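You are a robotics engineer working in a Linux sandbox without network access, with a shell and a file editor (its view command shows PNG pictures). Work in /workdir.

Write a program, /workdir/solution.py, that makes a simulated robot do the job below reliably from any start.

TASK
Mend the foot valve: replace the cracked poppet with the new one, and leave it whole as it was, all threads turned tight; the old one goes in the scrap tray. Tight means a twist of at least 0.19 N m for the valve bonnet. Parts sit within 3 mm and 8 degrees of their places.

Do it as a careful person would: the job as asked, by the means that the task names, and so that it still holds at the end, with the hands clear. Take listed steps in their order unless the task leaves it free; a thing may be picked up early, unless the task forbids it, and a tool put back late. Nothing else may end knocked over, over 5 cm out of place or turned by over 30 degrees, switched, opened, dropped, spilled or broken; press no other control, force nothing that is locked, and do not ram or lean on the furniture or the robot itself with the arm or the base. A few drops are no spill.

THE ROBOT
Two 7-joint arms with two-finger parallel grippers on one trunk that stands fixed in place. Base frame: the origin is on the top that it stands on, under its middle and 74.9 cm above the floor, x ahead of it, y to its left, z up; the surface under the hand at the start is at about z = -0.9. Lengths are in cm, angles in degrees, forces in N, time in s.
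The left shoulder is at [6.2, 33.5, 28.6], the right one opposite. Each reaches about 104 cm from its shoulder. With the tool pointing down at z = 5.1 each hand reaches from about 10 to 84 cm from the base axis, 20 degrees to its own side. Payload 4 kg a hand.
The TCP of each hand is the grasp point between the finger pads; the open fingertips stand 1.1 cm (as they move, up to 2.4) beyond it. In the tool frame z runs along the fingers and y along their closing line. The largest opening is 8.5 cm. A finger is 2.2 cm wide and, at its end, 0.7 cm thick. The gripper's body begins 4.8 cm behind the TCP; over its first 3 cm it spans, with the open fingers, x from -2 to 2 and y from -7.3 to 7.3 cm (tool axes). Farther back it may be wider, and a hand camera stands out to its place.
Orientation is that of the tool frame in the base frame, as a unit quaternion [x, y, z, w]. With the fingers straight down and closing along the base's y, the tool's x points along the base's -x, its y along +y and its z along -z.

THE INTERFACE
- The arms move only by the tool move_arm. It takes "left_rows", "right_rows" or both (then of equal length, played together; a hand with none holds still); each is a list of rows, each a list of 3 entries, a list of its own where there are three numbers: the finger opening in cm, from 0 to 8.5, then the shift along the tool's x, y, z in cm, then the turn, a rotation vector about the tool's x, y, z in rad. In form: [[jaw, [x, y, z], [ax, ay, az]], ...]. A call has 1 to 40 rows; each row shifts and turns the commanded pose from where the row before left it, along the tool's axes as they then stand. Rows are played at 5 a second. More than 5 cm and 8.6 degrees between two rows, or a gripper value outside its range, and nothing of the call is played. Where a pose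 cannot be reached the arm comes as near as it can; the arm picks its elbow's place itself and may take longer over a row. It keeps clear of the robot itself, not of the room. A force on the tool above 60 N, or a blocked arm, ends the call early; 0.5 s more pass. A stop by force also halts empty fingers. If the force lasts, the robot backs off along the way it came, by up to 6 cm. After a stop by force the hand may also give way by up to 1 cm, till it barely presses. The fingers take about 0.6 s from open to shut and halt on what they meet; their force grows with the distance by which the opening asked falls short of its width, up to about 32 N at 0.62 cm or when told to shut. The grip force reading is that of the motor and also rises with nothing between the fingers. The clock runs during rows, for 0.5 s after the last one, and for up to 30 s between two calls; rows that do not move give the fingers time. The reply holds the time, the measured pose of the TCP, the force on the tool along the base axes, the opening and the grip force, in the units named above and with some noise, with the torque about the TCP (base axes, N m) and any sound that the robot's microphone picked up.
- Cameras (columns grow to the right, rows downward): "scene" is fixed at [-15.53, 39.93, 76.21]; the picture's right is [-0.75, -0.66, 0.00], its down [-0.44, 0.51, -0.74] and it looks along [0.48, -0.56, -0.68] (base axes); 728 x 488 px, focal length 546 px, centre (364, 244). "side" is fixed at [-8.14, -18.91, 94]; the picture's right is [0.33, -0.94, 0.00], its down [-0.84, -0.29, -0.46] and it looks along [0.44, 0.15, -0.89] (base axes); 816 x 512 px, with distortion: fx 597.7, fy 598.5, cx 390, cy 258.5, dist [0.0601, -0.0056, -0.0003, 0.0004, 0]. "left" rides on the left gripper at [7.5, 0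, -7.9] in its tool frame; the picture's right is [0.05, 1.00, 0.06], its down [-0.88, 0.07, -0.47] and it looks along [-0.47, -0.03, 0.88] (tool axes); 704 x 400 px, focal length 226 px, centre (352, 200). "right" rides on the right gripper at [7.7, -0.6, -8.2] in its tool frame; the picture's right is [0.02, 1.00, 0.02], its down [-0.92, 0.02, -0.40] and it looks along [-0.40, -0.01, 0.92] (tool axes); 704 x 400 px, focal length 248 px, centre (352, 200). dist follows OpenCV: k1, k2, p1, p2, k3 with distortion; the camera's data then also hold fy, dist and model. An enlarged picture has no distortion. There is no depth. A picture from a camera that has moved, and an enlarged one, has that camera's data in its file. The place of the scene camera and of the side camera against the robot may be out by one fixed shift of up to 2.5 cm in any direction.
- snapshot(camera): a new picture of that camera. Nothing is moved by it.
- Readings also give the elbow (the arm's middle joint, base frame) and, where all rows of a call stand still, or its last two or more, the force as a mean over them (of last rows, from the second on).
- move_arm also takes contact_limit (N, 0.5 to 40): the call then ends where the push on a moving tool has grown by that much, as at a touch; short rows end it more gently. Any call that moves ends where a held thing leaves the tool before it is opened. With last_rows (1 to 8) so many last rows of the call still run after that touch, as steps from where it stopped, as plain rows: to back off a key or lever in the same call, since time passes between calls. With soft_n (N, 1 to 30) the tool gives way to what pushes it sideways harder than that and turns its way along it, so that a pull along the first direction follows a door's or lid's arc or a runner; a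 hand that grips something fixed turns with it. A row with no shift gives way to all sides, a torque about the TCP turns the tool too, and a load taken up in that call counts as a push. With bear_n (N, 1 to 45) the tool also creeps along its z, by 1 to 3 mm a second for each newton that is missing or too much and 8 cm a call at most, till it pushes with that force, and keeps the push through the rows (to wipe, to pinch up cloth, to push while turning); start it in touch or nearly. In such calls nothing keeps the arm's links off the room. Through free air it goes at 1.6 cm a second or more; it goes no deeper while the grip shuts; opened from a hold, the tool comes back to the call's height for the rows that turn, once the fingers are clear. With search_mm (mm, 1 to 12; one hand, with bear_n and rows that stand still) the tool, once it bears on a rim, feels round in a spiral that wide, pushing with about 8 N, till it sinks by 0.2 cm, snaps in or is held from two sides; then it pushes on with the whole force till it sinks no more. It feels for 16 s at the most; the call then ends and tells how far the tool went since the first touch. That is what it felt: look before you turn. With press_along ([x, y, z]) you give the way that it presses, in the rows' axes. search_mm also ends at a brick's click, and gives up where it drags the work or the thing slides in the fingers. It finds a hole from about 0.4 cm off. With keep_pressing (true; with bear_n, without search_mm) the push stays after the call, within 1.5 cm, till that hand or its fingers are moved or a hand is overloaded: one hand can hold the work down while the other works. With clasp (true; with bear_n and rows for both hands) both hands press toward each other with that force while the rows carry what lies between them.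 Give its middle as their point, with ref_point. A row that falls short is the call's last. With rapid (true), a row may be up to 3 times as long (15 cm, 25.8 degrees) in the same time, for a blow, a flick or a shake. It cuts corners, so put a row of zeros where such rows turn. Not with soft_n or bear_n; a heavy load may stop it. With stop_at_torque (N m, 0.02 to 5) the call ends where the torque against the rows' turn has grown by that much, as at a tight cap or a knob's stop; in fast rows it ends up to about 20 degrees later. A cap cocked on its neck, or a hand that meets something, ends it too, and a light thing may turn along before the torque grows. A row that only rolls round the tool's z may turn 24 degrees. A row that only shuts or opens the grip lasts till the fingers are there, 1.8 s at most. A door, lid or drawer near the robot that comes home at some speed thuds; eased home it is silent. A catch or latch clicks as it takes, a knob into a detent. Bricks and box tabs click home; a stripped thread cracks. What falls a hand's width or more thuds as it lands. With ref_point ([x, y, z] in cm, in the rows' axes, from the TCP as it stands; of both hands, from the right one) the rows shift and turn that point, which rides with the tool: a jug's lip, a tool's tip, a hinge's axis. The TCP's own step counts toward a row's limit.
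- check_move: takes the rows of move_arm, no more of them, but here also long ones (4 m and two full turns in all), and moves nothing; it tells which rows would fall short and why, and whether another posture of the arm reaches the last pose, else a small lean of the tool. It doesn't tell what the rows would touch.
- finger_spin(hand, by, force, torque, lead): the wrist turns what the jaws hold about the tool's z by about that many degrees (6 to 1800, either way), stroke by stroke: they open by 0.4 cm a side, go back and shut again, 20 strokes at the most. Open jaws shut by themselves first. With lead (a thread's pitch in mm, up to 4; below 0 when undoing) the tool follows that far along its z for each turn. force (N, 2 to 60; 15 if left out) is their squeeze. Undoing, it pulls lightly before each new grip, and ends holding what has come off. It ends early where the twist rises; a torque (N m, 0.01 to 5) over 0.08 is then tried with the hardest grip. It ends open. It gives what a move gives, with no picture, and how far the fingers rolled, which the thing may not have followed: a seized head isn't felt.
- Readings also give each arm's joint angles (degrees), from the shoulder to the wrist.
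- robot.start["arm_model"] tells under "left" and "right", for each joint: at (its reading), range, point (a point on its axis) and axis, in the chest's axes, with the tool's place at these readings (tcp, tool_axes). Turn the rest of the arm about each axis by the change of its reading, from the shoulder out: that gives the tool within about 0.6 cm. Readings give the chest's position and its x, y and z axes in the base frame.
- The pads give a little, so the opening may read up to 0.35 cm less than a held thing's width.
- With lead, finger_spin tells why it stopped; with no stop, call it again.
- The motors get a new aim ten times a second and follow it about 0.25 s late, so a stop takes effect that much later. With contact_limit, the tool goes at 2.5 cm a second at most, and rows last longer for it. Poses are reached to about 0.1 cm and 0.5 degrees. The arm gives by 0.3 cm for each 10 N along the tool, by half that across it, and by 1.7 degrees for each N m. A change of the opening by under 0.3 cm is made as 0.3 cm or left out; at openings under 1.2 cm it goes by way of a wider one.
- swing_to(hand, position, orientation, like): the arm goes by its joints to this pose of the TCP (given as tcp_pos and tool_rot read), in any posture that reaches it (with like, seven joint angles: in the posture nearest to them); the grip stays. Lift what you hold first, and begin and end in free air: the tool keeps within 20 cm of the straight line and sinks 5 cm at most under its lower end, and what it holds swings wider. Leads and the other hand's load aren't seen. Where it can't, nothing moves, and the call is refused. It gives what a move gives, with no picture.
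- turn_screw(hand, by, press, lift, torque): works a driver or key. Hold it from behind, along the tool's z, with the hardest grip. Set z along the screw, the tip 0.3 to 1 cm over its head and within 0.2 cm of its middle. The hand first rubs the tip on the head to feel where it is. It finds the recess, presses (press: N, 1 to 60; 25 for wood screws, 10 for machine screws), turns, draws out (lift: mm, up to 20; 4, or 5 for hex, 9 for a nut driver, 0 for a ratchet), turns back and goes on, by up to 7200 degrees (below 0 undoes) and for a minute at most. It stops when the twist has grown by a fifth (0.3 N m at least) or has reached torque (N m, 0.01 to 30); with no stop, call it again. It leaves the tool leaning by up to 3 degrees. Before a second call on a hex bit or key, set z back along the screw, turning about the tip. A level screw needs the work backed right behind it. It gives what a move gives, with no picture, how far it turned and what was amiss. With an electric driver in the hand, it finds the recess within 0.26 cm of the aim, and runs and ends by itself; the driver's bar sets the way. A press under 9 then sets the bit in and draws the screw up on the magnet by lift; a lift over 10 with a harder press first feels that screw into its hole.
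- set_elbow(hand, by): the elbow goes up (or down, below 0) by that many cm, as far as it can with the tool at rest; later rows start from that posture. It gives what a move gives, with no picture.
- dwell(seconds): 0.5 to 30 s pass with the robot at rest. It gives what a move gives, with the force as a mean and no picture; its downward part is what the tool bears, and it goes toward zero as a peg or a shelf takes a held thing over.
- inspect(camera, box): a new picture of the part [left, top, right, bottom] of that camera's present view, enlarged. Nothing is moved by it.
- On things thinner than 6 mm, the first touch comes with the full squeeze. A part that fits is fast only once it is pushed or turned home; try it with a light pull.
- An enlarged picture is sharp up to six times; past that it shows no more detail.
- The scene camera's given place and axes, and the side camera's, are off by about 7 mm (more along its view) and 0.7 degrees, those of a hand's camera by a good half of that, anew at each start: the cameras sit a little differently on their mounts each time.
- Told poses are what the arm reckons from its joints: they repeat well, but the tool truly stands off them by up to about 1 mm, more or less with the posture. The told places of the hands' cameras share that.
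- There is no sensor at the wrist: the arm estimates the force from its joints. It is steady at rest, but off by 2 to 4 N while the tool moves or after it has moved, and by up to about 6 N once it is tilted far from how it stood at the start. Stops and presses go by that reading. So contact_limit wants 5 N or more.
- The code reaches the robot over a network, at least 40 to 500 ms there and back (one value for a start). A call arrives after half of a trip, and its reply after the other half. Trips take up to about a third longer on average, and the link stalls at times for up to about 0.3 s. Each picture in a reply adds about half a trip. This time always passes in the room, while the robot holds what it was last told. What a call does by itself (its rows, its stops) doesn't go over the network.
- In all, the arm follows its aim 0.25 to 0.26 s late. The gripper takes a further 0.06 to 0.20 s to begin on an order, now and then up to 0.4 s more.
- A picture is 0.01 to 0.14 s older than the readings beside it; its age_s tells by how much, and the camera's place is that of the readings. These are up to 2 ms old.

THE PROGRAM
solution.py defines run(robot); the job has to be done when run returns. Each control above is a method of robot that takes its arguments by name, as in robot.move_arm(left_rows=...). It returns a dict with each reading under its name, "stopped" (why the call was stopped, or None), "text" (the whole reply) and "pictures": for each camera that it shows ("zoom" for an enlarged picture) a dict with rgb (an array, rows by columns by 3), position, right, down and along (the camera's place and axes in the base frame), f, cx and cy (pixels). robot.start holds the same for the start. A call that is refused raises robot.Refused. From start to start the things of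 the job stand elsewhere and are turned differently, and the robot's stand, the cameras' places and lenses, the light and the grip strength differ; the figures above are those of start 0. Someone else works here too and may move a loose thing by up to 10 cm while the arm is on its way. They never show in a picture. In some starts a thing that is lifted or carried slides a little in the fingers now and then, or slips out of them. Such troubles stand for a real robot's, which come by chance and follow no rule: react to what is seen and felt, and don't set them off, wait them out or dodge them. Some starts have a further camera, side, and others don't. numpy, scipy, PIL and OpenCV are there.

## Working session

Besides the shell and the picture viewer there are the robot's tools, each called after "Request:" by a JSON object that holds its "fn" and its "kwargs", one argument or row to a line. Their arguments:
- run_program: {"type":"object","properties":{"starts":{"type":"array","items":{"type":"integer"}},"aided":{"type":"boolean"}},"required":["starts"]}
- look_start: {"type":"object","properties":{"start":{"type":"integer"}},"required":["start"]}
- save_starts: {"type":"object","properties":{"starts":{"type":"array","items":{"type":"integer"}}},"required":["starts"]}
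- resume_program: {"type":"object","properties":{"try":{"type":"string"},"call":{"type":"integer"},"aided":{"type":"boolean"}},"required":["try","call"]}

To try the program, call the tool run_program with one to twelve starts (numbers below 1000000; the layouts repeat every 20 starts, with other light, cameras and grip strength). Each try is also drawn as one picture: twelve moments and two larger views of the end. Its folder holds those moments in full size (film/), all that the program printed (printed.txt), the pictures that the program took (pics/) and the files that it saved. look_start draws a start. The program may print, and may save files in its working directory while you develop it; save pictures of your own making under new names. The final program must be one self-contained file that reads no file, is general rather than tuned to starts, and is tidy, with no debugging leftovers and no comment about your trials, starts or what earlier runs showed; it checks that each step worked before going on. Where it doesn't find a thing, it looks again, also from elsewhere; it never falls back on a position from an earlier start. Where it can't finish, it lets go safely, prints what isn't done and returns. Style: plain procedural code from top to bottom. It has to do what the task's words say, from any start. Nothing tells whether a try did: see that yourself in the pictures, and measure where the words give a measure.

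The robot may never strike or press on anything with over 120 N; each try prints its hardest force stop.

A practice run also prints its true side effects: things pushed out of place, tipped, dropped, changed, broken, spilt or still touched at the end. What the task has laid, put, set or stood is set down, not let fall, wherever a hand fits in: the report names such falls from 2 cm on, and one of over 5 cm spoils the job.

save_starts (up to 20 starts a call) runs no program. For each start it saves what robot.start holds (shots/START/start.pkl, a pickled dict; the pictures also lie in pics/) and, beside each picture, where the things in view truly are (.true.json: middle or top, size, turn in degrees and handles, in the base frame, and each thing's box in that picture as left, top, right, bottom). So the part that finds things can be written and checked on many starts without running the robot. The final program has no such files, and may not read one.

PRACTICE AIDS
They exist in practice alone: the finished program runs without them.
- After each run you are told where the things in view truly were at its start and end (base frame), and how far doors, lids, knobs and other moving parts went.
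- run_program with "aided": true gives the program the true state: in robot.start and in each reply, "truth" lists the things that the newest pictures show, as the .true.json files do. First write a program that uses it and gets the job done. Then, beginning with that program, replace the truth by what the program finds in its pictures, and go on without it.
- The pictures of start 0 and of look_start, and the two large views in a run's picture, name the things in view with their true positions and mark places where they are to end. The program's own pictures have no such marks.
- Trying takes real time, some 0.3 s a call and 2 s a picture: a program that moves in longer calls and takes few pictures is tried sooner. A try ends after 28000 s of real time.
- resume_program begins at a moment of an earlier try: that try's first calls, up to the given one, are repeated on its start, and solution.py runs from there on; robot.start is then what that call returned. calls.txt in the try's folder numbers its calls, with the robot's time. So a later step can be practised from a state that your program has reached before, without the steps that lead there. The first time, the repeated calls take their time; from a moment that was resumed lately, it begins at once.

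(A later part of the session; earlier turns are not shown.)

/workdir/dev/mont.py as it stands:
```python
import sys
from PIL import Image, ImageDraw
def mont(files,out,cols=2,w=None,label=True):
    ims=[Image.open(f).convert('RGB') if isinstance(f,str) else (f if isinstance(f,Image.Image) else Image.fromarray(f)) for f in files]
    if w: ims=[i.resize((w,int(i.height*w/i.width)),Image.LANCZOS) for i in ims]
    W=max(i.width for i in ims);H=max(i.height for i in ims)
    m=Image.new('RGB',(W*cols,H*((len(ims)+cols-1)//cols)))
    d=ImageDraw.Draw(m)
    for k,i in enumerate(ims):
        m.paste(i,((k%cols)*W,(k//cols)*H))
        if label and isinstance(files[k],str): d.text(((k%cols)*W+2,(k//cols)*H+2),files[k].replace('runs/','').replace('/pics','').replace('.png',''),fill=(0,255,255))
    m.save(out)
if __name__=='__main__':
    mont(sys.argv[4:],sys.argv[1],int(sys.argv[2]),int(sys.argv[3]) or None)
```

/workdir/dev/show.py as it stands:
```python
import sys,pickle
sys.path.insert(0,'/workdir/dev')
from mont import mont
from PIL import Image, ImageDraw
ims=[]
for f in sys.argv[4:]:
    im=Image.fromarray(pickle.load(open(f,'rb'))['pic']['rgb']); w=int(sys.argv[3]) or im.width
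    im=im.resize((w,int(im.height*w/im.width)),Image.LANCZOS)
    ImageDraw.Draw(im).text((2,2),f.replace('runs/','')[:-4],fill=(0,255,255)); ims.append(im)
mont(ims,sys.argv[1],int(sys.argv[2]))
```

```bash
cd /workdir && cat dev/motion0.py && ls runs/012_start12 | head -100 && cat runs/012_start12/log.txt | head -150
```

```text
import numpy as np, pickle, json
from scipy.spatial.transform import Rotation as Rot
import builtins
def print(*a):
    with open('log.txt','a') as f: builtins.print(*a,file=f)
class Abort(Exception): pass
UP = np.array([0., 0., 1.])
S = {}
def wrap(a): return (a + 180) % 360 - 180
def frame(heading, tilt=0.):
    return Rot.from_euler('ZXY', [heading, 180, tilt], degrees=True).as_matrix()
def tip(o): return float(np.interp(o, [0, 1.5, 3, 4.5, 6.5, 8.5], [2.39, 2.41, 2.36, 2.21, 1.76, 1.1]))
def pose(h):
    r = S['r']; return np.array(r[h + '_tcp_pos'], float), Rot.from_quat(r[h + '_tool_rot']).as_matrix()
def shoulder(h):
    m = S['robot'].start['arm_model'][h] if 'arm_model' in S['robot'].start else None
    return np.array([6, 33 if h == 'left' else -33, 28.58])
def azim(h, p):
    d = p - shoulder(h); return np.degrees(np.arctan2(d[1], d[0]))
def span(h, p, R): return np.linalg.norm(p - 30.95 * R[:, 2] - shoulder(h))
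def heading_of(R): return np.degrees(np.arctan2(R[0, 1], -R[1, 1]))
def brief(h, tag=''):
    r = S['r']
    print(tag, 't', r['time_s'], 'p', r[h+'_tcp_pos'], 'F', r[h+'_contact_force'], 'M', r[h+'_moment'], 'o', r[h+'_opening'], 'g', r[h+'_gripper_force'], 'j', [int(x) for x in r[h+'_joint angles']], [l for l in r['text'].split('\n') if not l.startswith(('left', 'right', 'chest', 'time_s'))])
def line(h, p0, R0, p1, R1, step, ang=8.):
    h0, h1 = heading_of(R0), heading_of(R1)
    a0, a1 = azim(h, p0), azim(h, p1)
    dh = a1 + wrap(h1 - a1) - a0 - wrap(h0 - a0)
    l0, l1 = Rot.from_matrix(frame(h0).T @ R0).as_rotvec(), Rot.from_matrix(frame(h1).T @ R1).as_rotvec()
    n = max(1, int(np.ceil(np.linalg.norm(p1 - p0) / step)), int(np.ceil(np.hypot(dh, np.degrees(np.linalg.norm(l1 - l0))) / ang)))
    return [(p0 + (p1 - p0) * t, frame(h0 + dh * t) @ Rot.from_rotvec(l0 + (l1 - l0) * t).as_matrix()) for t in np.arange(1, n + 1) / n]
def rows_of(p, R, path, jaw):
    rows = []
    for q, Q in path:
        rows.append([float(jaw), (R.T @ (q - p)).tolist(), Rot.from_matrix(R.T @ Q).as_rotvec().tolist()]); p, R = q, Q
    return rows
def play(h, rows, **kw):
    for i in range(0, len(rows), 40):
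        S['r'] = S['robot'].move_arm(**{h + '_rows': rows[i:i + 40]}, **kw)
        if S['r']['stopped']: break
    st = S['r']['stopped']
    if st and 'as much as was asked' not in st and 'torque grew' not in st: builtins.print(S['r']['time_s'], st[:150])
    return S['r']['stopped']
def go(h, p=None, R=None, jaw=None, step=3.5, tag='go', **kw):
    p0, R0 = pose(h)
    p = p0 if p is None else np.array(p, float); R = R0 if R is None else R
    if jaw is not None: S['jaw'][h] = jaw
    st = play(h, rows_of(p0, R0, line(h, p0, R0, p, R, step), S['jaw'][h]), **kw)
    q, Q = pose(h)
    brief(h, '%s %s err %s %s' % (tag, h[0], np.round(q - p, 2), np.round(np.degrees(Rot.from_matrix(R.T @ Q).as_rotvec()), 1)))
    return st
def jaws(h, o, n=1):
    S['jaw'][h] = o
    play(h, [[float(o), [0, 0, 0], [0, 0, 0]]] * n); brief(h, 'jaws %.1f' % o)
def project(c, P):
    d = np.array(P, float) - c['position']; z = d @ c['along']
    return np.array([c['cx'] + c['f'] * (d @ c['right']) / z, c['cy'] + c.get('fy', c['f']) * (d @ c['down']) / z]).T
def record(c, r, pic, tag):
    S['truth'] = r.get('truth') or []
    S['n'] = S.get('n', 0) + 1
    pickle.dump(dict(cam=c, pic=pic, truth=S['truth'], tag=tag, r={k: v for k, v in S['r'].items() if k not in ('pictures', 'truth', 'text')}), open('v%03d_%s.pkl' % (S['n'], tag), 'wb'))
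    return pic
def snap(c, tag='snap'):
    r = S['robot'].snapshot(camera=c); return record(c, r, r['pictures'][c], tag)
def zoom(c, P, half, tag='zoom'):
    k = dict(S['cams'][c])
    if c in ('left', 'right'):
        p, R = pose(c); k.update(position=p + R @ k['position'], right=R @ k['right'], down=R @ k['down'], along=R @ k['along'])
    u, v = project(k, P); z = (np.array(P) - k['position']) @ k['along']
    H, W = k['rgb'].shape[:2]
    hh = min(H / 2, max(half * k['f'] / z, H / 12)); hw = hh * W / H
    u = np.clip(u, hw, W - hw); v = np.clip(v, hh, H - hh)
    r = S['robot'].inspect(camera=c, box=[int(round(u - hw)), int(round(v - hh)), int(round(u + hw)), int(round(v + hh))])
    return record(c, r, r['pictures']['zoom'], tag)
def init(robot):
    S.update(robot=robot, r=robot.start, jaw={h: 8.5 for h in ('left', 'right')}, cams={}, truth=robot.start.get('truth') or [])
    for c in ('left', 'right', 'scene'):
        k = robot.start['pictures'].get(c) or robot.snapshot(camera=c)['pictures'][c]
        if c != 'scene':
            p, R = pose(c); k = dict(k, position=R.T @ (k['position'] - p), right=R.T @ k['right'], down=R.T @ k['down'], along=R.T @ k['along'])
        S['cams'][c] = k
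def thing(name):
    for x in S['truth']:
        if x['name'] == name: return x
def ptruth(*names):
    for x in S['truth']:
        if x['name'] in names: print('   T', x['name'], x.get('centre'), 'yaw', x['yaw'], 'tilt', x.get('tilt'), x.get('foot_top_z'))
SIDE = {'left': 1, 'right': -1}
def ready():
    for h in SIDE:
        p, R = pose(h)
        go(h, [p[0], p[1], 42], R)
    order = sorted(SIDE, key=lambda h: -SIDE[h] * pose(h)[0][1])
    for h in order:
        p, R = pose(h)
        if p[0] > 40: go(h, [40, p[1], 42], R)
        S['r'] = S['robot'].swing_to(hand=h, position=[38, 30 * SIDE[h], 42], orientation=Rot.from_matrix(frame(0)).as_quat().tolist(), like=[5, 5, 0, 80, 0, 95, -5])
        brief(h, 'swing')
def park(h):
    p, R = pose(h)
    go(h, [p[0], p[1], max(p[2], 22)]); go(h, [p[0], p[1], 36]); go(h, [34, 42 * SIDE[h], 38], frame(0))
def survey():
    for h in SIDE:
        go(h, [37, 27 * SIDE[h], 36], frame(0)); snap(h, 'over')
        for o in (5.0, 1.5):
            jaws(h, o, 2); p, R = pose(h); zoom(h, p + R @ [1.1, 0, 0.3], 2.4, 'pads')
        go(h, [26, 14 * SIDE[h], 38], frame(0), jaw=8.5); snap(h, 'over')
calls.txt
film
film.png
log.txt
pics
printed.txt
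solution.py
v001_over.pkl
v002_pads.pkl
v003_pads.pkl
v004_over.pkl
v005_over.pkl
v006_pads.pkl
v007_pads.pkl
v008_over.pkl
v009_neck.pkl
v010_neck.pkl
v011_neck.pkl
v012_neck.pkl
v013_hover_valvebonnet.pkl
v014_near_valvebonnet.pkl
v015_scene.pkl
v016_held_valvebonnet.pkl
v017_put_valvebonnet.pkl
v018_hover_stemguide.pkl
v019_near_stemguide.pkl
v020_held_stemguide.pkl
v021_put_stemguide.pkl
v022_hover_valvespring.pkl
v023_near_valvespring.pkl
v024_held_valvespring.pkl
v025_put_valvespring.pkl
v026_hover_springspacer.pkl
v027_near_springspacer.pkl
v028_held_springspacer.pkl
v029_put_springspacer.pkl
v030_hover_crackedpoppet.pkl
v031_near_crackedpoppet.pkl
v032_held_crackedpoppet.pkl
v033_put_crackedpoppet.pkl
v034_seat.pkl
v035_parked.pkl
v036_parked.pkl
v037_hover_newpoppet.pkl
v038_near_newpoppet.pkl
v039_held_newpoppet.pkl
v040_over_newpoppet.pkl
v041_put_newpoppet.pkl
v042_hover_springspacer.pkl
v043_near_springspacer.pkl
v044_held_springspacer.pkl
v045_over_springspacer.pkl
v046_put_springspacer.pkl
v047_hover_valvespring.pkl
v048_hover_valvespring.pkl
v049_near_valvespring.pkl
v050_held_valvespring.pkl
v051_over_valvespring.pkl
v052_put_valvespring.pkl
v053_hover_stemguide.pkl
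v054_near_stemguide.pkl
v055_held_stemguide.pkl
v056_over_stemguide.pkl
v057_put_stemguide.pkl
v058_hover_valvebonnet.pkl
v059_near_valvebonnet.pkl
v060_over_valvebonnet.pkl
v061_scene.pkl
v062_tw.pkl
v063_tw.pkl
v064_tw.pkl
v065_end.pkl
go l err [ 0.02  0.02 -0.03] [0. 0. 0.] t 0.9 p [45.74, 5.05, 41.97] F [1.4, 1.1, -1.8] M [-0.25, 0.29, 0.1] o 8.53 g 0.0 j [32, 25, -5, 53, 2, 101, 143] []
go r err [-0.02 -0.09  0.03] [-0.1  0.  -0.1] t 2.2 p [36.91, -27.39, 42.03] F [-0.9, 0.4, -2.5] M [-0.07, -0.15, -0.05] o 8.53 g 0.0 j [123, -34, 63, 87, 32, 106, 125] []
swing t 9.7 p [38.02, -30.02, 41.98] F [-1.2, -0.6, -0.3] M [0.04, -0.09, 0.04] o 8.53 g 0.0 j [14, 0, 9, 85, 0, 94, -4] []
go l err [-0.11 -0.08  0.06] [ 0.  -0.2  0. ] t 10.8 p [39.89, 4.96, 42.06] F [1.0, 0.2, 0.4] M [-0.09, 0.3, 0.12] o 8.53 g 0.1 j [34, 18, -7, 64, 2, 97, 138] []
swing t 18.9 p [37.98, 30.04, 42.02] F [0.6, -0.4, 0.3] M [-0.02, 0.27, 0.0] o 8.53 g 0.0 j [11, 0, 6, 84, 0, 94, -4] []
go l err [ 0.03 -0.02 -0.08] [ 0.2  0.1 -0.1] t 20.1 p [37.03, 26.98, 35.92] F [1.1, 0.8, -0.1] M [-0.08, 0.28, 0.0] o 8.53 g 0.1 j [14, 0, 3, 96, 0, 83, -11] []
jaws 5.0 t 21.9 p [37.03, 26.99, 35.96] F [1.3, 1.0, 0.0] M [-0.1, 0.29, 0.01] o 5.04 g 0.1 j [14, 0, 3, 96, 0, 83, -10] []
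jaws 1.5 t 23.8 p [37.03, 26.99, 35.95] F [1.3, 0.9, 0.0] M [-0.09, 0.3, -0.01] o 1.51 g 0.1 j [14, 0, 3, 96, 0, 83, -10] []
go l err [ 0.08  0.01 -0.01] [ 0.1  0.2 -0.1] t 26.6 p [26.08, 14.01, 37.99] F [1.0, -0.5, -2.0] M [0.03, 0.16, -0.06] o 8.53 g 0.2 j [27, -5, -14, 97, -1, 87, -41] []
go r err [-0.07  0.   -0.05] [-0.1 -0.1 -0. ] t 28.2 p [36.93, -27.0, 35.95] F [0.2, 0.0, -0.5] M [0.03, 0.12, 0.16] o 8.53 g 0.0 j [17, 0, 6, 96, 0, 83, -10] []
jaws 5.0 t 30.0 p [36.95, -27.01, 35.98] F [0.2, 0.0, -0.6] M [0.03, 0.12, 0.16] o 5.04 g 0.1 j [17, 0, 6, 96, 0, 83, -10] []
jaws 1.5 t 31.9 p [36.95, -27.01, 35.98] F [0.2, 0.0, -0.5] M [0.05, 0.13, 0.16] o 1.51 g 0.1 j [17, 0, 6, 96, 0, 83, -10] []
go r err [0.01 0.04 0.11] [ 0.  -0.   0.2] t 33.9 p [26.01, -13.96, 38.11] F [-0.5, 0.1, -1.4] M [0.05, -0.09, 0.15] o 8.53 g 0.1 j [30, -5, -11, 97, -1, 87, -41] []
go r err [0. 0. 0.] [ 0.2 -0.2 -0. ] t 35.2 p [26.01, -13.96, 38.11] F [-0.4, 0.3, -0.9] M [0.0, -0.08, 0.11] o 8.53 g 0.1 j [30, -4, -11, 97, -1, 87, -41] []
go r err [ 0.03  0.01 -0.05] [-0.1  0.   0. ] t 36.1 p [26.04, -13.95, 35.95] F [-1.4, -0.4, -0.5] M [0.0, -0.12, 0.25] o 8.53 g 0.0 j [30, -4, -11, 101, -1, 83, -41] []
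go r err [ 0.1   0.05 -0.04] [0.1 0.1 0.1] t 39.4 p [34.1, -41.95, 37.96] F [-0.7, -0.5, -1.2] M [0.09, 0.11, -0.03] o 8.53 g 0.0 j [8, -3, 24, 96, 1, 86, 16] []
spots [array([31.,  3.]), array([ 22., -20.]), array([ 16., -17.]), array([ 27., -25.])] arm left
go l err [-0.23 -0.01 -0.05] [-0.3 -0.   0.4] t 42.5 p [24.47, -7.81, 18.85] F [1.3, -0.8, 1.1] M [0.04, 0.26, 0.03] o 8.53 g 0.0 j [45, 29, -30, 95, 16, 59, 0] []
go l err [0.03 0.08 0.01] [ 0.   0.1 -0.3] t 45.7 p [24.73, -7.72, 18.91] F [2.0, 1.4, -1.2] M [-0.29, 0.41, 0.0] o 8.53 g 0.1 j [58, 26, -9, 96, 5, 58, -70] []
go l err [-0.04 -0.06  0.  ] [-0.1 -0.2 -0.2] t 48.8 p [24.66, -7.86, 18.9] F [-0.5, 1.2, 0.1] M [-0.15, 0.05, 0.02] o 8.53 g 0.0 j [72, 25, 9, 96, -5, 57, -140] []
go l err [-0.03 -0.01 -0.03] [0.2 0.1 0.3] t 52.8 p [17.67, -7.81, 20.87] F [1.3, 0.1, -1.2] M [-0.16, 0.13, -0.01] o 8.53 g 0.2 j [66, 22, -10, 98, 4, 59, -77] []
go l err [ 0.03  0.06 -0.04] [ 0.  -0.3 -0.2] t 54.4 p [24.73, -7.74, 18.86] F [-0.4, 1.1, -0.1] M [-0.18, 0.01, 0.09] o 8.53 g 0.1 j [58, 26, -8, 96, 4, 58, -68] []
go l err [ 0.   -0.01  0.02] [-0.1 -0.   0.1] t 55.4 p [24.73, -7.75, 18.88] F [-0.6, 1.3, 0.3] M [-0.18, -0.01, 0.09] o 8.53 g 0.1 j [59, 26, -8, 96, 4, 58, -69] []
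go l err [-0.02 -0.04 -0.03] [ 0.4 -0.3  0.2] t 58.3 p [24.68, -7.84, 17.87] F [0.1, 0.4, -1.7] M [0.0, 0.15, 0.04] o 4.36 g 0.0 j [46, 29, -28, 96, 16, 58, 0] []
   T valve bonnet [24.7, -7.8, 9.0] yaw -89.0 tilt 0 [4.2, 13.9]
go l err [ 0.04 -0.03 -0.03] [-0.2 -0.   0. ] t 59.5 p [24.74, -7.83, 16.34] F [2.4, 1.0, -1.3] M [-0.21, 0.5, 0.2] o 4.36 g 0.1 j [46, 30, -27, 97, 16, 55, 0] []
   T valve bonnet [24.7, -7.8, 9.0] yaw -89.0 tilt 0 [4.2, 13.9]
go l err [-0.1   0.03 -0.01] [-0.2 -0.   0.1] t 61.8 p [24.6, -7.77, 13.36] F [1.2, 0.9, -2.1] M [-0.19, 0.26, 0.09] o 4.36 g 0.1 j [47, 33, -26, 100, 18, 50, -1] []
fix l err [ 0.06  0.01 -0.01] [ 0.1  0.5 -0.5] t 62.7 p [24.76, -7.79, 13.36] F [0.3, 0.9, -1.3] M [-0.18, 0.07, -0.03] o 4.36 g 0.1 j [47, 32, -26, 100, 18, 50, -2] []
jaws 0.0 t 64.6 p [24.68, -7.82, 13.36] F [-3.0, 0.0, 0.2] M [-0.13, 0.01, 0.04] o 2.99 g 33.0 j [47, 32, -26, 100, 18, 50, -2] []
   INHAND valve bonnet grip [-0.05 -0.01  4.36] 0
roll -160 t 69.6 p [24.68, -7.88, 13.45] F [-2.1, 0.4, 0.4] M [-0.47, 0.19, -0.05] o 2.81 g 32.9 j [76, 30, 16, 101, -11, 49, -135] []
jaws 3.8 t 70.7 p [24.75, -7.79, 13.38] F [-0.3, 0.8, -1.6] M [-0.18, -0.01, -0.03] o 3.74 g 0.0 j [76, 30, 17, 101, -11, 49, -135] []
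roll 160 t 73.7 p [24.8, -7.77, 13.41] F [1.1, 0.9, 0.0] M [-0.18, 0.2, 0.06] o 3.74 g 0.1 j [25, 52, -71, 99, 53, 69, -32] []
fix l err [-0.02 -0.05  0.01] [ 0.2 -0.3 -0.1] t 74.7 p [24.68, -7.85, 13.42] F [-0.3, -0.2, 0.8] M [-0.02, 0.01, 0.07] o 3.74 g 0.0 j [26, 52, -71, 98, 53, 70, -32] []
jaws 0.0 t 76.0 p [24.65, -7.86, 13.41] F [-1.8, -0.3, 0.7] M [0.07, -0.01, 0.06] o 3.02 g 32.5 j [26, 52, -71, 98, 53, 70, -32] []
roll -160 t 80.8 p [24.69, -7.85, 13.52] F [0.7, 1.2, 1.0] M [-0.02, 0.27, 0.05] o 3.02 g 32.9 j [45, 33, -29, 99, 20, 52, -163] []
jaws 3.8 t 81.9 p [24.68, -7.87, 13.39] F [0.0, -0.6, -1.4] M [0.08, 0.04, -0.07] o 3.82 g 0.1 j [46, 34, -28, 99, 20, 52, -164] []
roll 160 t 85.0 p [24.73, -7.84, 13.44] F [-1.0, 1.3, -2.7] M [-0.17, -0.06, -0.08] o 3.82 g 0.0 j [24, 60, -82, 99, 61, 79, -38] []
fix l err [-0.03 -0.03 -0.04] [ 0.2 -0.1 -0.4] t 85.9 p [24.67, -7.83, 13.4] F [-0.5, 1.7, -1.6] M [-0.3, 0.0, 0.05] o 3.82 g 0.1 j [24, 60, -82, 99, 61, 79, -38] []
jaws 0.0 t 87.2 p [24.66, -7.76, 13.41] F [0.8, 2.8, -1.1] M [-0.26, 0.1, -0.01] o 2.81 g 32.8 j [24, 60, -82, 99, 61, 79, -38] []
roll -160 t 91.9 p [24.66, -7.95, 13.49] F [-1.3, -3.9, -0.8] M [-0.03, 0.22, -0.03] o 2.81 g 33.1 j [39, 36, -40, 99, 28, 54, -171] []
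jaws 3.8 t 93.0 p [24.61, -7.73, 13.42] F [1.1, -0.4, -2.6] M [0.02, 0.29, 0.06] o 3.74 g 0.0 j [39, 36, -40, 99, 28, 54, -171] []
roll 160 t 96.2 p [24.65, -7.81, 13.4] F [0.3, 0.2, -1.0] M [-0.05, 0.1, 0.13] o 3.74 g 0.2 j [23, 61, -83, 99, 62, 80, -38] []
fix l err [ 0.03  0.07 -0.04] [ 0.1 -0.1  0. ] t 97.1 p [24.73, -7.73, 13.36] F [-0.4, 0.3, -0.8] M [0.04, -0.05, 0.15] o 3.74 g 0.0 j [23, 61, -83, 99, 62, 80, -39] []
jaws 0.0 t 98.4 p [24.68, -7.74, 13.37] F [-1.7, -0.1, 0.1] M [0.0, 0.05, 0.12] o 3.02 g 32.9 j [23, 61, -83, 99, 62, 80, -39] []
roll -160 t 103.2 p [24.66, -7.92, 13.46] F [-1.5, -1.4, 2.3] M [-0.28, 0.25, -0.09] o 3.02 g 33.3 j [39, 36, -40, 99, 28, 54, -171] []
pull l err [ 0.   0.  -0.9] [-0.1 -0.1 -0.2] t 105.1 p [24.66, -7.92, 13.46] F [-1.3, -3.4, 0.0] M [-0.03, 0.08, -0.06] o 3.02 g 32.5 j [43, 34, -32, 99, 22, 52, -166] ["stopped in row 6 (left hand): the force on the tool changed by as much as was asked; the commanded pose now lies on the row's line, as far along as the tool got"]
jaws 3.8 t 106.4 p [24.69, -7.76, 13.46] F [-2.3, 0.8, -0.7] M [-0.25, -0.29, 0.12] o 3.82 g 0.1 j [43, 34, -32, 100, 23, 52, -166] []
roll 160 t 109.5 p [24.69, -7.73, 13.48] F [1.6, 1.7, 0.1] M [-0.36, 0.42, 0.05] o 3.82 g 0.1 j [23, 66, -89, 99, 66, 85, -41] []
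fix l err [ 0.01 -0.04 -0.02] [ 0.3 -0.2  0. ] t 110.4 p [24.71, -7.84, 13.46] F [0.0, 1.8, -1.3] M [-0.35, 0.19, 0.04] o 3.82 g 0.0 j [24, 66, -89, 98, 66, 86, -41] []
jaws 0.0 t 111.5 p [24.67, -7.84, 13.47] F [-1.4, 1.6, -2.1] M [-0.29, 0.25, 0.01] o 2.81 g 33.0 j [24, 66, -89, 98, 66, 86, -41] []
roll -160 t 116.3 p [24.69, -7.88, 13.56] F [0.1, 1.7, 2.3] M [-0.17, 0.22, 0.0] o 2.81 g 32.4 j [36, 38, -45, 99, 32, 56, -174] []
pull l err [ 0.    0.01 -0.9 ] [-0.  -0.2  0.2] t 118.2 p [24.69, -7.87, 13.56] F [0.1, 1.4, -1.3] M [-0.14, 0.13, -0.06] o 2.81 g 33.4 j [39, 36, -39, 99, 27, 54, -170] ["stopped in row 6 (left hand): the force on the tool changed by as much as was asked; the commanded pose now lies on the row's line, as far along as the tool got"]
jaws 3.8 t 119.3 p [24.69, -7.87, 13.56] F [0.2, 1.4, -1.3] M [-0.12, 0.14, -0.05] o 3.74 g 0.1 j [39, 36, -39, 99, 27, 54, -170] []
roll 160 t 122.5 p [24.71, -7.88, 13.6] F [0.1, -0.2, -0.3] M [-0.04, -0.01, 0.1] o 3.74 g 0.0 j [24, 63, -86, 99, 64, 82, -40] []
fix l err [ 0.03  0.07 -0.02] [-0.2  0.1 -0.4] t 123.4 p [24.73, -7.73, 13.58] F [-0.5, 1.2, -0.8] M [-0.13, 0.11, 0.05] o 3.74 g 0.1 j [23, 63, -86, 99, 64, 82, -40] []
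jaws 0.0 t 124.6 p [24.65, -7.75, 13.56] F [-2.0, 0.1, 0.1] M [0.04, 0.28, 0.03] o 3.02 g 32.9 j [23, 63, -86, 99, 64, 82, -40] []
roll -160 t 129.3 p [24.67, -7.93, 13.65] F [-2.4, -2.0, 1.7] M [-0.23, 0.14, -0.04] o 3.02 g 32.8 j [37, 37, -43, 99, 30, 55, -173] []
pull l err [ 0.    0.01 -0.9 ] [-0.  -0.2 -0.3] t 131.2 p [24.67, -7.92, 13.65] F [-1.9, -3.1, -0.5] M [-0.18, 0.07, -0.03] o 3.02 g 32.5 j [40, 35, -37, 99, 25, 53, -169] ["stopped in row 6 (left hand): the force on the tool changed by as much as was asked; the commanded pose now lies on the row's line, as far along as the tool got"]
jaws 3.8 t 132.3 p [24.68, -7.77, 13.65] F [2.4, 0.4, -0.4] M [0.07, 0.4, 0.07] o 3.82 g 0.0 j [40, 35, -37, 99, 25, 53, -168] []
roll 160 t 135.3 p [24.69, -7.74, 13.62] F [1.3, -0.8, -1.1] M [-0.01, 0.24, 0.1] o 3.82 g 0.1 j [23, 69, -93, 99, 69, 90, -43] []
fix l err [ 0.03  0.   -0.02] [ 0.2 -0.5  0. ] t 136.2 p [24.73, -7.8, 13.6] F [0.2, 0.9, -1.0] M [-0.27, 0.09, 0.14] o 3.82 g 0.1 j [24, 69, -93, 98, 69, 90, -43] []
jaws 0.0 t 137.6 p [24.67, -7.84, 13.61] F [-0.2, 0.4, -0.5] M [-0.33, 0.34, 0.03] o 2.81 g 32.6 j [24, 69, -93, 98, 69, 90, -43] []
roll -160 t 142.5 p [24.7, -7.83, 13.71] F [-0.7, -0.4, -0.1] M [-0.3, 0.39, -0.04] o 2.81 g 33.1 j [35, 38, -46, 99, 33, 56, -175] []
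pull l err [0.05 0.   0.01] [-0.3  0.2  0.2] t 144.8 p [24.75, -7.83, 14.62] F [-0.3, 0.3, -4.6] M [-0.21, 0.13, -0.12] o 2.81 g 32.6 j [42, 34, -34, 98, 23, 54, -166] []
   T valve bonnet [24.8, -7.8, 10.6] yaw -77.0 tilt 0 [5.8, 15.5]
   INHAND valve bonnet free [0.02 0.03 4.02] 0
go l err [-0.03  0.03  0.  ] [0.1 0.1 0. ] t 147.3 p [24.72, -7.8, 17.62] F [-0.1, 0.3, -4.7] M [-0.15, 0.11, 0.13] o 2.81 g 32.6 j [44, 30, -32, 96, 18, 58, -162] []
go l err [-0.07  0.07 -0.07] [0. 0. 0.] t 148.7 p [24.68, -7.76, 20.8] F [0.8, -1.1, -6.2] M [-0.02, 0.3, 0.06] o 2.81 g 32.0 j [43, 28, -32, 93, 16, 63, -160] []
go l err [-0.03 -0.09 -0.05] [-0.3 -0.1  0.1] t 151.6 p [30.97, 2.91, 20.82] F [-0.2, -2.4, -5.6] M [0.27, 0.09, 0.04] o 2.81 g 32.2 j [10, 27, -56, 104, 25, 62, -75] []
   T valve bonnet [31.0, 2.9, 16.8] yaw -158.0 tilt 0 [11.9, 21.7]
   INHAND valve bonnet held [ 0.04 -0.01  4.02] 0
go l err [0.04 0.04 0.  ] [0.3 0.  0. ] t 154.2 p [31.04, 3.04, 9.67] F [0.0, 1.1, -4.6] M [-0.26, 0.05, 0.07] o 2.81 g 32.4 j [18, 37, -45, 112, 37, 46, -86] []
fix l err [ 0.02 -0.06  0.02] [-0.5 -0.1 -0. ] t 155.2 p [31.02, 2.94, 9.69] F [-0.5, 0.0, -4.6] M [-0.09, -0.01, -0.12] o 2.81 g 32.7 j [18, 37, -46, 113, 37, 45, -86] []
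in l err [0.03 0.02 0.02] [ 0.3 -0.1 -0.1] t 156.5 p [31.03, 3.02, 8.99] F [0.4, -0.7, -6.1] M [0.03, 0.17, 0.01] o 2.81 g 33.1 j [19, 38, -44, 113, 38, 45, -86] []
touch l err [0.06 0.03 0.2 ] [0.  0.2 0. ] t 159.2 p [31.06, 3.03, 8.37] F [0.9, 0.6, -3.9] M [-0.08, 0.15, 0.08] o 2.81 g 32.3 j [19, 38, -43, 114, 39, 43, -87] ["stopped in row 9 (left hand): the force on the tool changed by as much as was asked; the commanded pose now lies on the row's line, as far along as the tool got"]
jaws 4.4 t 160.4 p [31.06, 3.02, 8.38] F [1.0, 0.7, -1.2] M [-0.13, 0.13, 0.09] o 4.36 g 0.1 j [19, 38, -43, 114, 39, 43, -87] []
go l err [-0.05  0.03 -0.03] [-0.1  0.5  0. ] t 162.1 p [30.95, 3.03, 12.35] F [-2.0, 0.6, -1.4] M [-0.16, -0.2, -0.06] o 4.36 g 0.0 j [17, 34, -47, 111, 33, 48, -83] []
go l err [0.01 0.03 0.1 ] [ 0.  -0.3 -0. ] t 163.2 p [31.01, 3.03, 17.0] F [-0.5, -0.3, -0.9] M [-0.04, 0.0, -0.27] o 4.36 g 0.1 j [13, 30, -52, 107, 28, 56, -78] []
   T valve bonnet [31.1, 3.1, 4.4] yaw -158.0 tilt 0 [-0.5, 9.2]
go l err [ 0.02  0.   -0.1 ] [ 0.  -0.1  0. ] t 164.5 p [31.03, 3.03, 16.9] F [-0.5, -0.1, -1.2] M [-0.06, 0.04, -0.24] o 4.36 g 0.1 j [13, 30, -52, 107, 28, 56, -78] []
go l err [ 0.01 -0.03  0.  ] [-0.1 -0.1  0.1] t 166.2 p [24.71, -7.83, 15.3] F [-0.5, 0.3, -1.5] M [-0.13, 0.02, 0.05] o 3.1 g 0.0 j [34, 37, -48, 98, 31, 58, -93] []
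   T stem guide [24.7, -7.8, 9.0] yaw -89.0 tilt 0 [8.4, 9.7]
go l err [-0.01  0.09  0.  ] [0.1 0.1 0.1] t 167.5 p [24.69, -7.71, 14.3] F [0.1, 0.2, -1.7] M [-0.06, 0.1, 0.12] o 3.1 g 0.0 j [35, 38, -47, 99, 32, 57, -94] []
   T stem guide [24.7, -7.8, 9.0] yaw -89.0 tilt 0 [8.4, 9.7]
go l err [ 0.   -0.06  0.  ] [ 0.  -0.2  0.1] t 169.9 p [24.7, -7.86, 11.3] F [0.1, 1.4, -2.8] M [-0.35, 0.08, 0.08] o 3.1 g 0.0 j [36, 40, -44, 100, 34, 53, -96] []
fix l err [ 0.   -0.05 -0.01] [ 0.3  0.2 -0.5] t 170.9 p [24.7, -7.85, 11.29] F [2.3, 1.3, -0.7] M [-0.31, 0.45, 0.08] o 3.1 g 0.1 j [37, 40, -44, 100, 34, 53, -96] []
jaws 0.0 t 172.0 p [24.7, -7.87, 11.31] F [2.1, 1.3, -0.4] M [-0.3, 0.43, 0.1] o 2.09 g 32.5 j [37, 40, -44, 100, 34, 53, -96] []
   INHAND stem guide grip [-0.01 -0.06  2.31] 0
go l err [-0.05  0.08  0.03] [0. 0. 0.] t 174.3 p [24.65, -7.79, 14.34] F [0.0, 0.7, -1.5] M [-0.09, 0.02, 0.05] o 2.09 g 33.7 j [36, 37, -46, 98, 31, 57, -94] []
go l err [0.03 0.03 0.05] [-0.1 -0.  -0. ] t 175.2 p [24.73, -7.84, 14.35] F [0.9, -1.6, 0.2] M [0.22, 0.18, -0.02] o 2.09 g 32.2 j [35, 38, -47, 98, 32, 57, -95] []
go l err [-0.03 -0.02 -0.06] [-0.3 -0.1 -0. ] t 177.1 p [21.97, -20.02, 14.24] F [0.0, -0.6, 0.6] M [0.16, 0.02, 0.11] o 2.09 g 32.7 j [50, 48, -43, 76, 34, 67, -97] []
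   T stem guide [22.0, -20.0, 12.0] yaw -89.0 tilt 1 [11.3, 12.7]
   INHAND stem guide held [ 0.03 -0.03  2.24] 1
go l err [-0.05 -0.01 -0.02] [-0.2 -0.1  0.1] t 179.7 p [21.95, -20.01, 3.38] F [2.0, -0.3, -1.7] M [-0.01, 0.24, 0.01] o 2.09 g 32.8 j [52, 56, -38, 81, 39, 55, -101] []
fix l err [ 0.1   0.03 -0.02] [0.2 0.3 0. ] t 180.6 p [22.1, -19.97, 3.38] F [-0.5, 1.1, -1.0] M [-0.33, -0.06, -0.04] o 2.09 g 32.6 j [53, 56, -38, 81, 39, 55, -101] []
in l err [-0.06  0.02  0.01] [-0.1 -0.1 -0. ] t 182.0 p [21.94, -19.98, 2.71] F [1.2, 0.2, -0.6] M [-0.05, 0.24, -0.05] o 2.09 g 32.8 j [52, 57, -38, 82, 39, 54, -101] []
touch l err [-0.03 -0.01  0.6 ] [-0.1 -0.1 -0. ] t 184.2 p [21.97, -20.01, 2.5] F [0.3, 0.4, 0.3] M [-0.18, 0.29, 0.03] o 2.09 g 32.5 j [53, 57, -38, 81, 39, 54, -101] ["stopped in row 7 (left hand): the force on the tool changed by as much as was asked; the commanded pose now lies on the row's line, as far along as the tool got"]
jaws 3.5 t 185.3 p [21.96, -20.01, 2.49] F [0.2, 0.2, -0.2] M [-0.21, 0.27, 0.02] o 3.49 g 0.1 j [53, 57, -38, 81, 39, 54, -101] []
go l err [ 0.07 -0.03  0.07] [-0.1 -0.1 -0. ] t 187.0 p [22.07, -20.03, 6.56] F [0.1, 0.2, -0.5] M [-0.11, 0.16, 0.04] o 3.49 g 0.1 j [52, 54, -39, 80, 37, 58, -99] []
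go l err [-0.02 -0.02  0.  ] [0.3 0.  0. ] t 188.4 p [21.98, -20.02, 14.3] F [1.4, -0.4, -1.1] M [-0.06, 0.29, -0.01] o 3.49 g 0.0 j [51, 48, -42, 75, 33, 68, -96] []
   T stem guide [22.0, -20.0, 0.2] yaw -89.0 tilt 0 [-0.5, 0.9]
go l err [ 0.    0.   -0.04] [0.1 0.  0. ] t 189.7 p [21.98, -20.02, 14.26] F [1.5, -0.4, -1.1] M [-0.05, 0.3, 0.0] o 3.49 g 0.1 j [51, 48, -42, 75, 33, 68, -96] []
go l err [0.05 0.06 0.01] [0.  0.2 0. ] t 191.2 p [24.75, -7.74, 14.31] F [0.3, 0.5, -1.8] M [-0.2, 0.19, 0.02] o 3.17 g 0.0 j [35, 37, -46, 99, 32, 57, -94] []
   T valve spring [24.7, -7.8, 7.1] yaw -89.0 tilt 0 [5.9, 8.4]
go l err [-0.12 -0.07 -0.06] [-0.1 -0.2  0.1] t 192.5 p [24.58, -7.87, 11.93] F [1.0, 0.7, -0.1] M [-0.11, 0.26, 0.04] o 3.17 g 0.0 j [36, 39, -44, 100, 33, 53, -95] []
   T valve spring [24.7, -7.8, 7.1] yaw -89.0 tilt 0 [5.9, 8.4]
go l err [0.02 0.06 0.02] [-0.1 -0.2  0.1] t 194.7 p [24.72, -7.74, 9.01] F [-0.2, -0.4, -1.1] M [-0.04, 0.05, 0.11] o 3.17 g 0.0 j [38, 42, -41, 102, 35, 49, -96] []
fix l err [ 0.08 -0.05  0.03] [0.2 0.1 0. ] t 195.6 p [24.78, -7.85, 9.02] F [1.1, 2.5, -1.7] M [-0.46, 0.26, 0.02] o 3.17 g 0.1 j [38, 42, -41, 102, 36, 49, -97] []
jaws 0.0 t 196.8 p [24.7, -7.95, 9.04] F [2.1, 1.1, -1.9] M [-0.26, 0.43, -0.05] o 2.05 g 32.2 j [38, 42, -41, 102, 36, 50, -97] []
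   INHAND valve spring grip [-0.   -0.04  1.94] 0
go l err [ 0.    0.1  -0.07] [ 0.  -0.  -0.1] t 199.0 p [24.7, -7.85, 11.97] F [1.6, 0.9, -2.1] M [-0.26, 0.36, -0.11] o 2.05 g 33.3 j [37, 39, -44, 100, 34, 54, -95] []
go l err [-0.01 -0.02  0.04] [-0.   0.   0.1] t 200.1 p [24.69, -7.97, 14.34] F [-0.4, -0.1, -1.1] M [0.12, 0.08, 0.03] o 2.05 g 33.0 j [36, 38, -45, 98, 31, 57, -93] []
go l err [ 0.1  -0.11 -0.04] [-0.2  0.3 -0.5] t 202.1 p [16.1, -17.11, 14.26] F [0.9, -0.7, -0.7] M [-0.02, 0.31, 0.1] o 2.05 g 33.4 j [54, 43, -43, 86, 32, 62, -104] []
   T valve spring [16.0, -17.0, 12.3] yaw -88.0 tilt 0 [11.1, 13.6]
   INHAND valve spring held [-0.11 -0.12  1.96] 0
go l err [-0.07  0.02  5.33] [0.  0.1 0.1] t 203.9 p [15.93, -16.98, 8.92] F [1.6, -0.1, 0.8] M [-0.02, 0.27, 0.04] o 0.0 g 26.3 j [55, 48, -41, 89, 36, 56, -107] ['heard: thud', 'stopped in row 5 (left hand): the held thing left the tool; the commanded pose is now the measured one']
fix l err [0.01 0.02 0.03] [0.  0.1 0.1] t 205.1 p [16.01, -16.98, 3.62] F [0.6, -0.7, -2.4] M [0.06, 0.24, -0.11] o 0.0 g 26.7 j [57, 52, -37, 91, 39, 49, -109] []
in l err [-0.02  0.   -0.06] [-0.1  0.1  0.1] t 206.4 p [15.98, -17.0, 2.83] F [1.5, 1.2, -1.1] M [-0.19, 0.26, 0.08] o 0.0 g 26.8 j [57, 52, -36, 92, 39, 48, -110] []
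touch l err [ 0.01 -0.04  0.1 ] [ 0.2  0.  -0.2] t 208.7 p [16.01, -17.04, 2.19] F [1.2, -0.2, 0.0] M [-0.02, 0.21, -0.05] o 0.0 g 26.6 j [57, 53, -36, 91, 39, 48, -110] []
jaws 3.6 t 210.0 p [16.01, -17.05, 2.18] F [1.3, -0.3, 0.0] M [-0.03, 0.21, -0.05] o 3.6 g 0.1 j [57, 53, -36, 91, 39, 48, -110] []
go l err [ 0.01 -0.02 -0.05] [ 0.1  0.  -0.3] t 211.8 p [16.01, -17.02, 6.13] F [0.3, -0.9, -1.3] M [0.04, 0.09, -0.06] o 3.6 g 0.0 j [55, 50, -39, 90, 37, 53, -108] []
go l err [0.01 0.06 0.05] [-0.2 -0.   0.3] t 213.3 p [16.01, -16.94, 14.35] F [-1.6, -0.5, -0.2] M [-0.02, -0.2, 0.09] o 3.6 g 0.0 j [53, 43, -44, 86, 32, 62, -104] []
   T valve spring [27.7, -18.9, 0.5] yaw 154.0 tilt 90 [-0.7, 1.8]
go l err [ 0.    0.01 -0.07] [ 0.1 -0.  -0. ] t 214.5 p [16.01, -16.93, 14.28] F [-1.6, -0.5, -0.1] M [-0.01, -0.19, 0.1] o 3.6 g 0.1 j [53, 43, -44, 86, 32, 62, -104] []
go l err [0.05 0.01 0.1 ] [-0.1 -0.3 -0.1] t 216.0 p [24.75, -7.79, 14.4] F [1.9, -1.0, -0.6] M [0.21, 0.26, 0.07] o 3.89 g 0.0 j [35, 38, -46, 98, 32, 57, -94] []
   T spring spacer [24.7, -7.8, 5.5] yaw -89.0 tilt 0 [5.0, 5.9]
go l err [-0.04 -0.02 -0.09] [ 0.1  0.3 -0.1] t 217.6 p [24.66, -7.82, 10.48] F [0.6, 0.3, -1.4] M [-0.05, 0.23, -0.01] o 3.89 g 0.1 j [38, 40, -43, 101, 35, 51, -97] []
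   T spring spacer [24.7, -7.8, 5.5] yaw -89.0 tilt 0 [5.0, 5.9]
go l err [ 0.03 -0.03 -0.06] [ 0.1 -0.3  0.3] t 219.9 p [24.73, -7.83, 7.51] F [-0.1, -0.7, -0.1] M [0.13, 0.0, -0.03] o 3.89 g 0.2 j [38, 43, -41, 102, 37, 48, -97] []
fix l err [ 0.01 -0.03  0.04] [-0.3  0.  -0.1] t 220.8 p [24.71, -7.83, 7.61] F [-0.6, 1.6, 0.2] M [-0.16, -0.07, -0.05] o 3.89 g 0.1 j [39, 43, -40, 103, 37, 47, -98] []
jaws 0.0 t 221.9 p [24.71, -7.84, 7.62] F [-0.6, -0.7, 0.6] M [0.04, 0.12, -0.09] o 2.63 g 32.6 j [39, 43, -40, 103, 37, 47, -98] []
   INHAND spring spacer grip [-0.03 -0.04  2.12] 0
go l err [0.02 0.03 0.03] [-0.1 -0.  -0.1] t 224.3 p [24.73, -7.81, 10.65] F [1.4, 0.0, -0.1] M [-0.18, 0.16, -0.03] o 2.63 g 32.6 j [37, 41, -43, 101, 35, 52, -97] []
go l err [-0.03  0.    0.05] [-0.  -0.   0.1] t 225.7 p [24.68, -7.84, 14.35] F [-0.2, -0.2, -2.7] M [0.05, 0.23, 0.04] o 2.63 g 33.1 j [36, 37, -45, 99, 32, 57, -94] []
go l err [-0.04  0.02 -0.08] [-0.2 -0.1 -0.1] t 227.9 p [26.96, -24.98, 14.22] F [-0.4, -0.4, -1.1] M [0.08, 0.07, -0.07] o 2.63 g 32.8 j [53, 55, -40, 59, 33, 75, -89] []
   T spring spacer [27.0, -24.9, 12.1] yaw -89.0 tilt 1 [11.6, 12.5]
   INHAND spring spacer held [ 0.04 -0.09  2.12] 1
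go l err [ 0.02 -0.01  0.03] [ 0.  -0.2 -0.1] t 230.6 p [27.02, -25.01, 3.1] F [-0.5, -0.7, -0.4] M [0.11, 0.01, 0.06] o 2.63 g 32.6 j [53, 63, -37, 64, 37, 63, -91] []
fix l err [0.06 0.06 0.09] [ 0.2 -0.   0.1] t 231.9 p [27.06, -24.94, 3.16] F [-1.2, 0.4, -1.1] M [-0.06, 0.01, 0.0] o 2.63 g 33.2 j [53, 63, -38, 64, 38, 63, -92] []
in l err [-0.04  0.   -0.09] [ 0.2 -0.1  0.2] t 233.2 p [26.96, -25.0, 2.28] F [2.1, 1.4, -1.4] M [-0.29, 0.42, 0.02] o 2.63 g 32.7 j [53, 64, -38, 64, 38, 63, -92] []
touch l err [ 0.02 -0.03  0.52] [-0.2  0.3  0.2] t 235.3 p [27.02, -25.03, 2.09] F [2.0, -0.2, 1.5] M [-0.08, 0.37, -0.02] o 2.63 g 32.3 j [53, 64, -37, 65, 38, 62, -92] ["stopped in row 7 (left hand): the force on the tool changed by as much as was asked; the commanded pose now lies on the row's line, as far along as the tool got"]
jaws 4.3 t 236.5 p [27.02, -25.03, 2.08] F [2.2, -0.2, 1.1] M [-0.09, 0.37, -0.02] o 4.36 g 0.0 j [53, 64, -37, 65, 38, 62, -92] []
go l err [ 0.   -0.07  0.09] [-0.3 -0.3 -0.3] t 238.2 p [27.0, -25.07, 6.17] F [2.3, 0.6, -1.5] M [-0.04, 0.34, -0.05] o 4.36 g 0.0 j [53, 61, -38, 64, 36, 66, -91] []
go l err [-0.06  0.03 -0.1 ] [ 0.2  0.  -0.3] t 239.6 p [26.94, -24.97, 14.2] F [1.6, -0.7, -2.2] M [0.22, 0.21, -0.11] o 4.36 g 0.1 j [53, 55, -41, 58, 34, 76, -89] []
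   T spring spacer [27.0, -25.0, 0.0] yaw -89.0 tilt 0 [-0.5, 0.4]
go l err [-0.02 -0.03  0.07] [0. 0. 0.] t 241.2 p [26.92, -25.0, 22.07] F [-0.5, -0.1, -0.4] M [0.0, 0.05, 0.08] o 4.36 g 0.1 j [55, 52, -41, 50, 31, 86, -86] []
go l err [ 0.02  0.   -0.01] [-0.1 -0.1  0. ] t 242.8 p [26.96, -24.97, 35.99] F [0.9, 1.0, -1.5] M [-0.13, 0.27, 0.12] o 4.36 g 0.0 j [64, 53, -39, 16, 34, 113, -76] []
go l err [0.4  0.1  0.13] [0.1 0.2 0.3] t 247.8 p [34.4, 42.1, 38.13] F [-0.4, -0.8, -2.4] M [0.16, 0.14, 0.01] o 4.36 g 0.0 j [-31, -2, -13, 94, 0, 86, 19] []
```

View /workdir/start0/pics/000_scene.png

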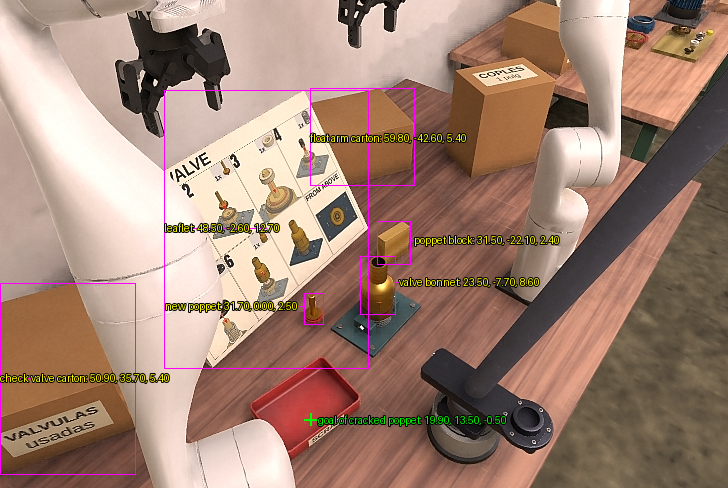

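```bash
cd /workdir && python dev/show.py /tmp/a.png 3 520 runs/012_start12/v001_over.pkl runs/012_start12/v004_over.pkl runs/012_start12/v014_near_valvebonnet.pkl runs/012_start12/v019_near_stemguide.pkl runs/012_start12/v023_near_valvespring.pkl runs/012_start12/v027_near_springspacer.pkl runs/012_start12/v031_near_crackedpoppet.pkl runs/012_start12/v038_near_newpoppet.pkl runs/012_start12/v039_held_newpoppet.pkl runs/012_start12/v044_held_springspacer.pkl runs/012_start12/v049_near_valvespring.pkl runs/012_start12/v060_over_valvebonnet.pkl
```

```text
(no output)
```

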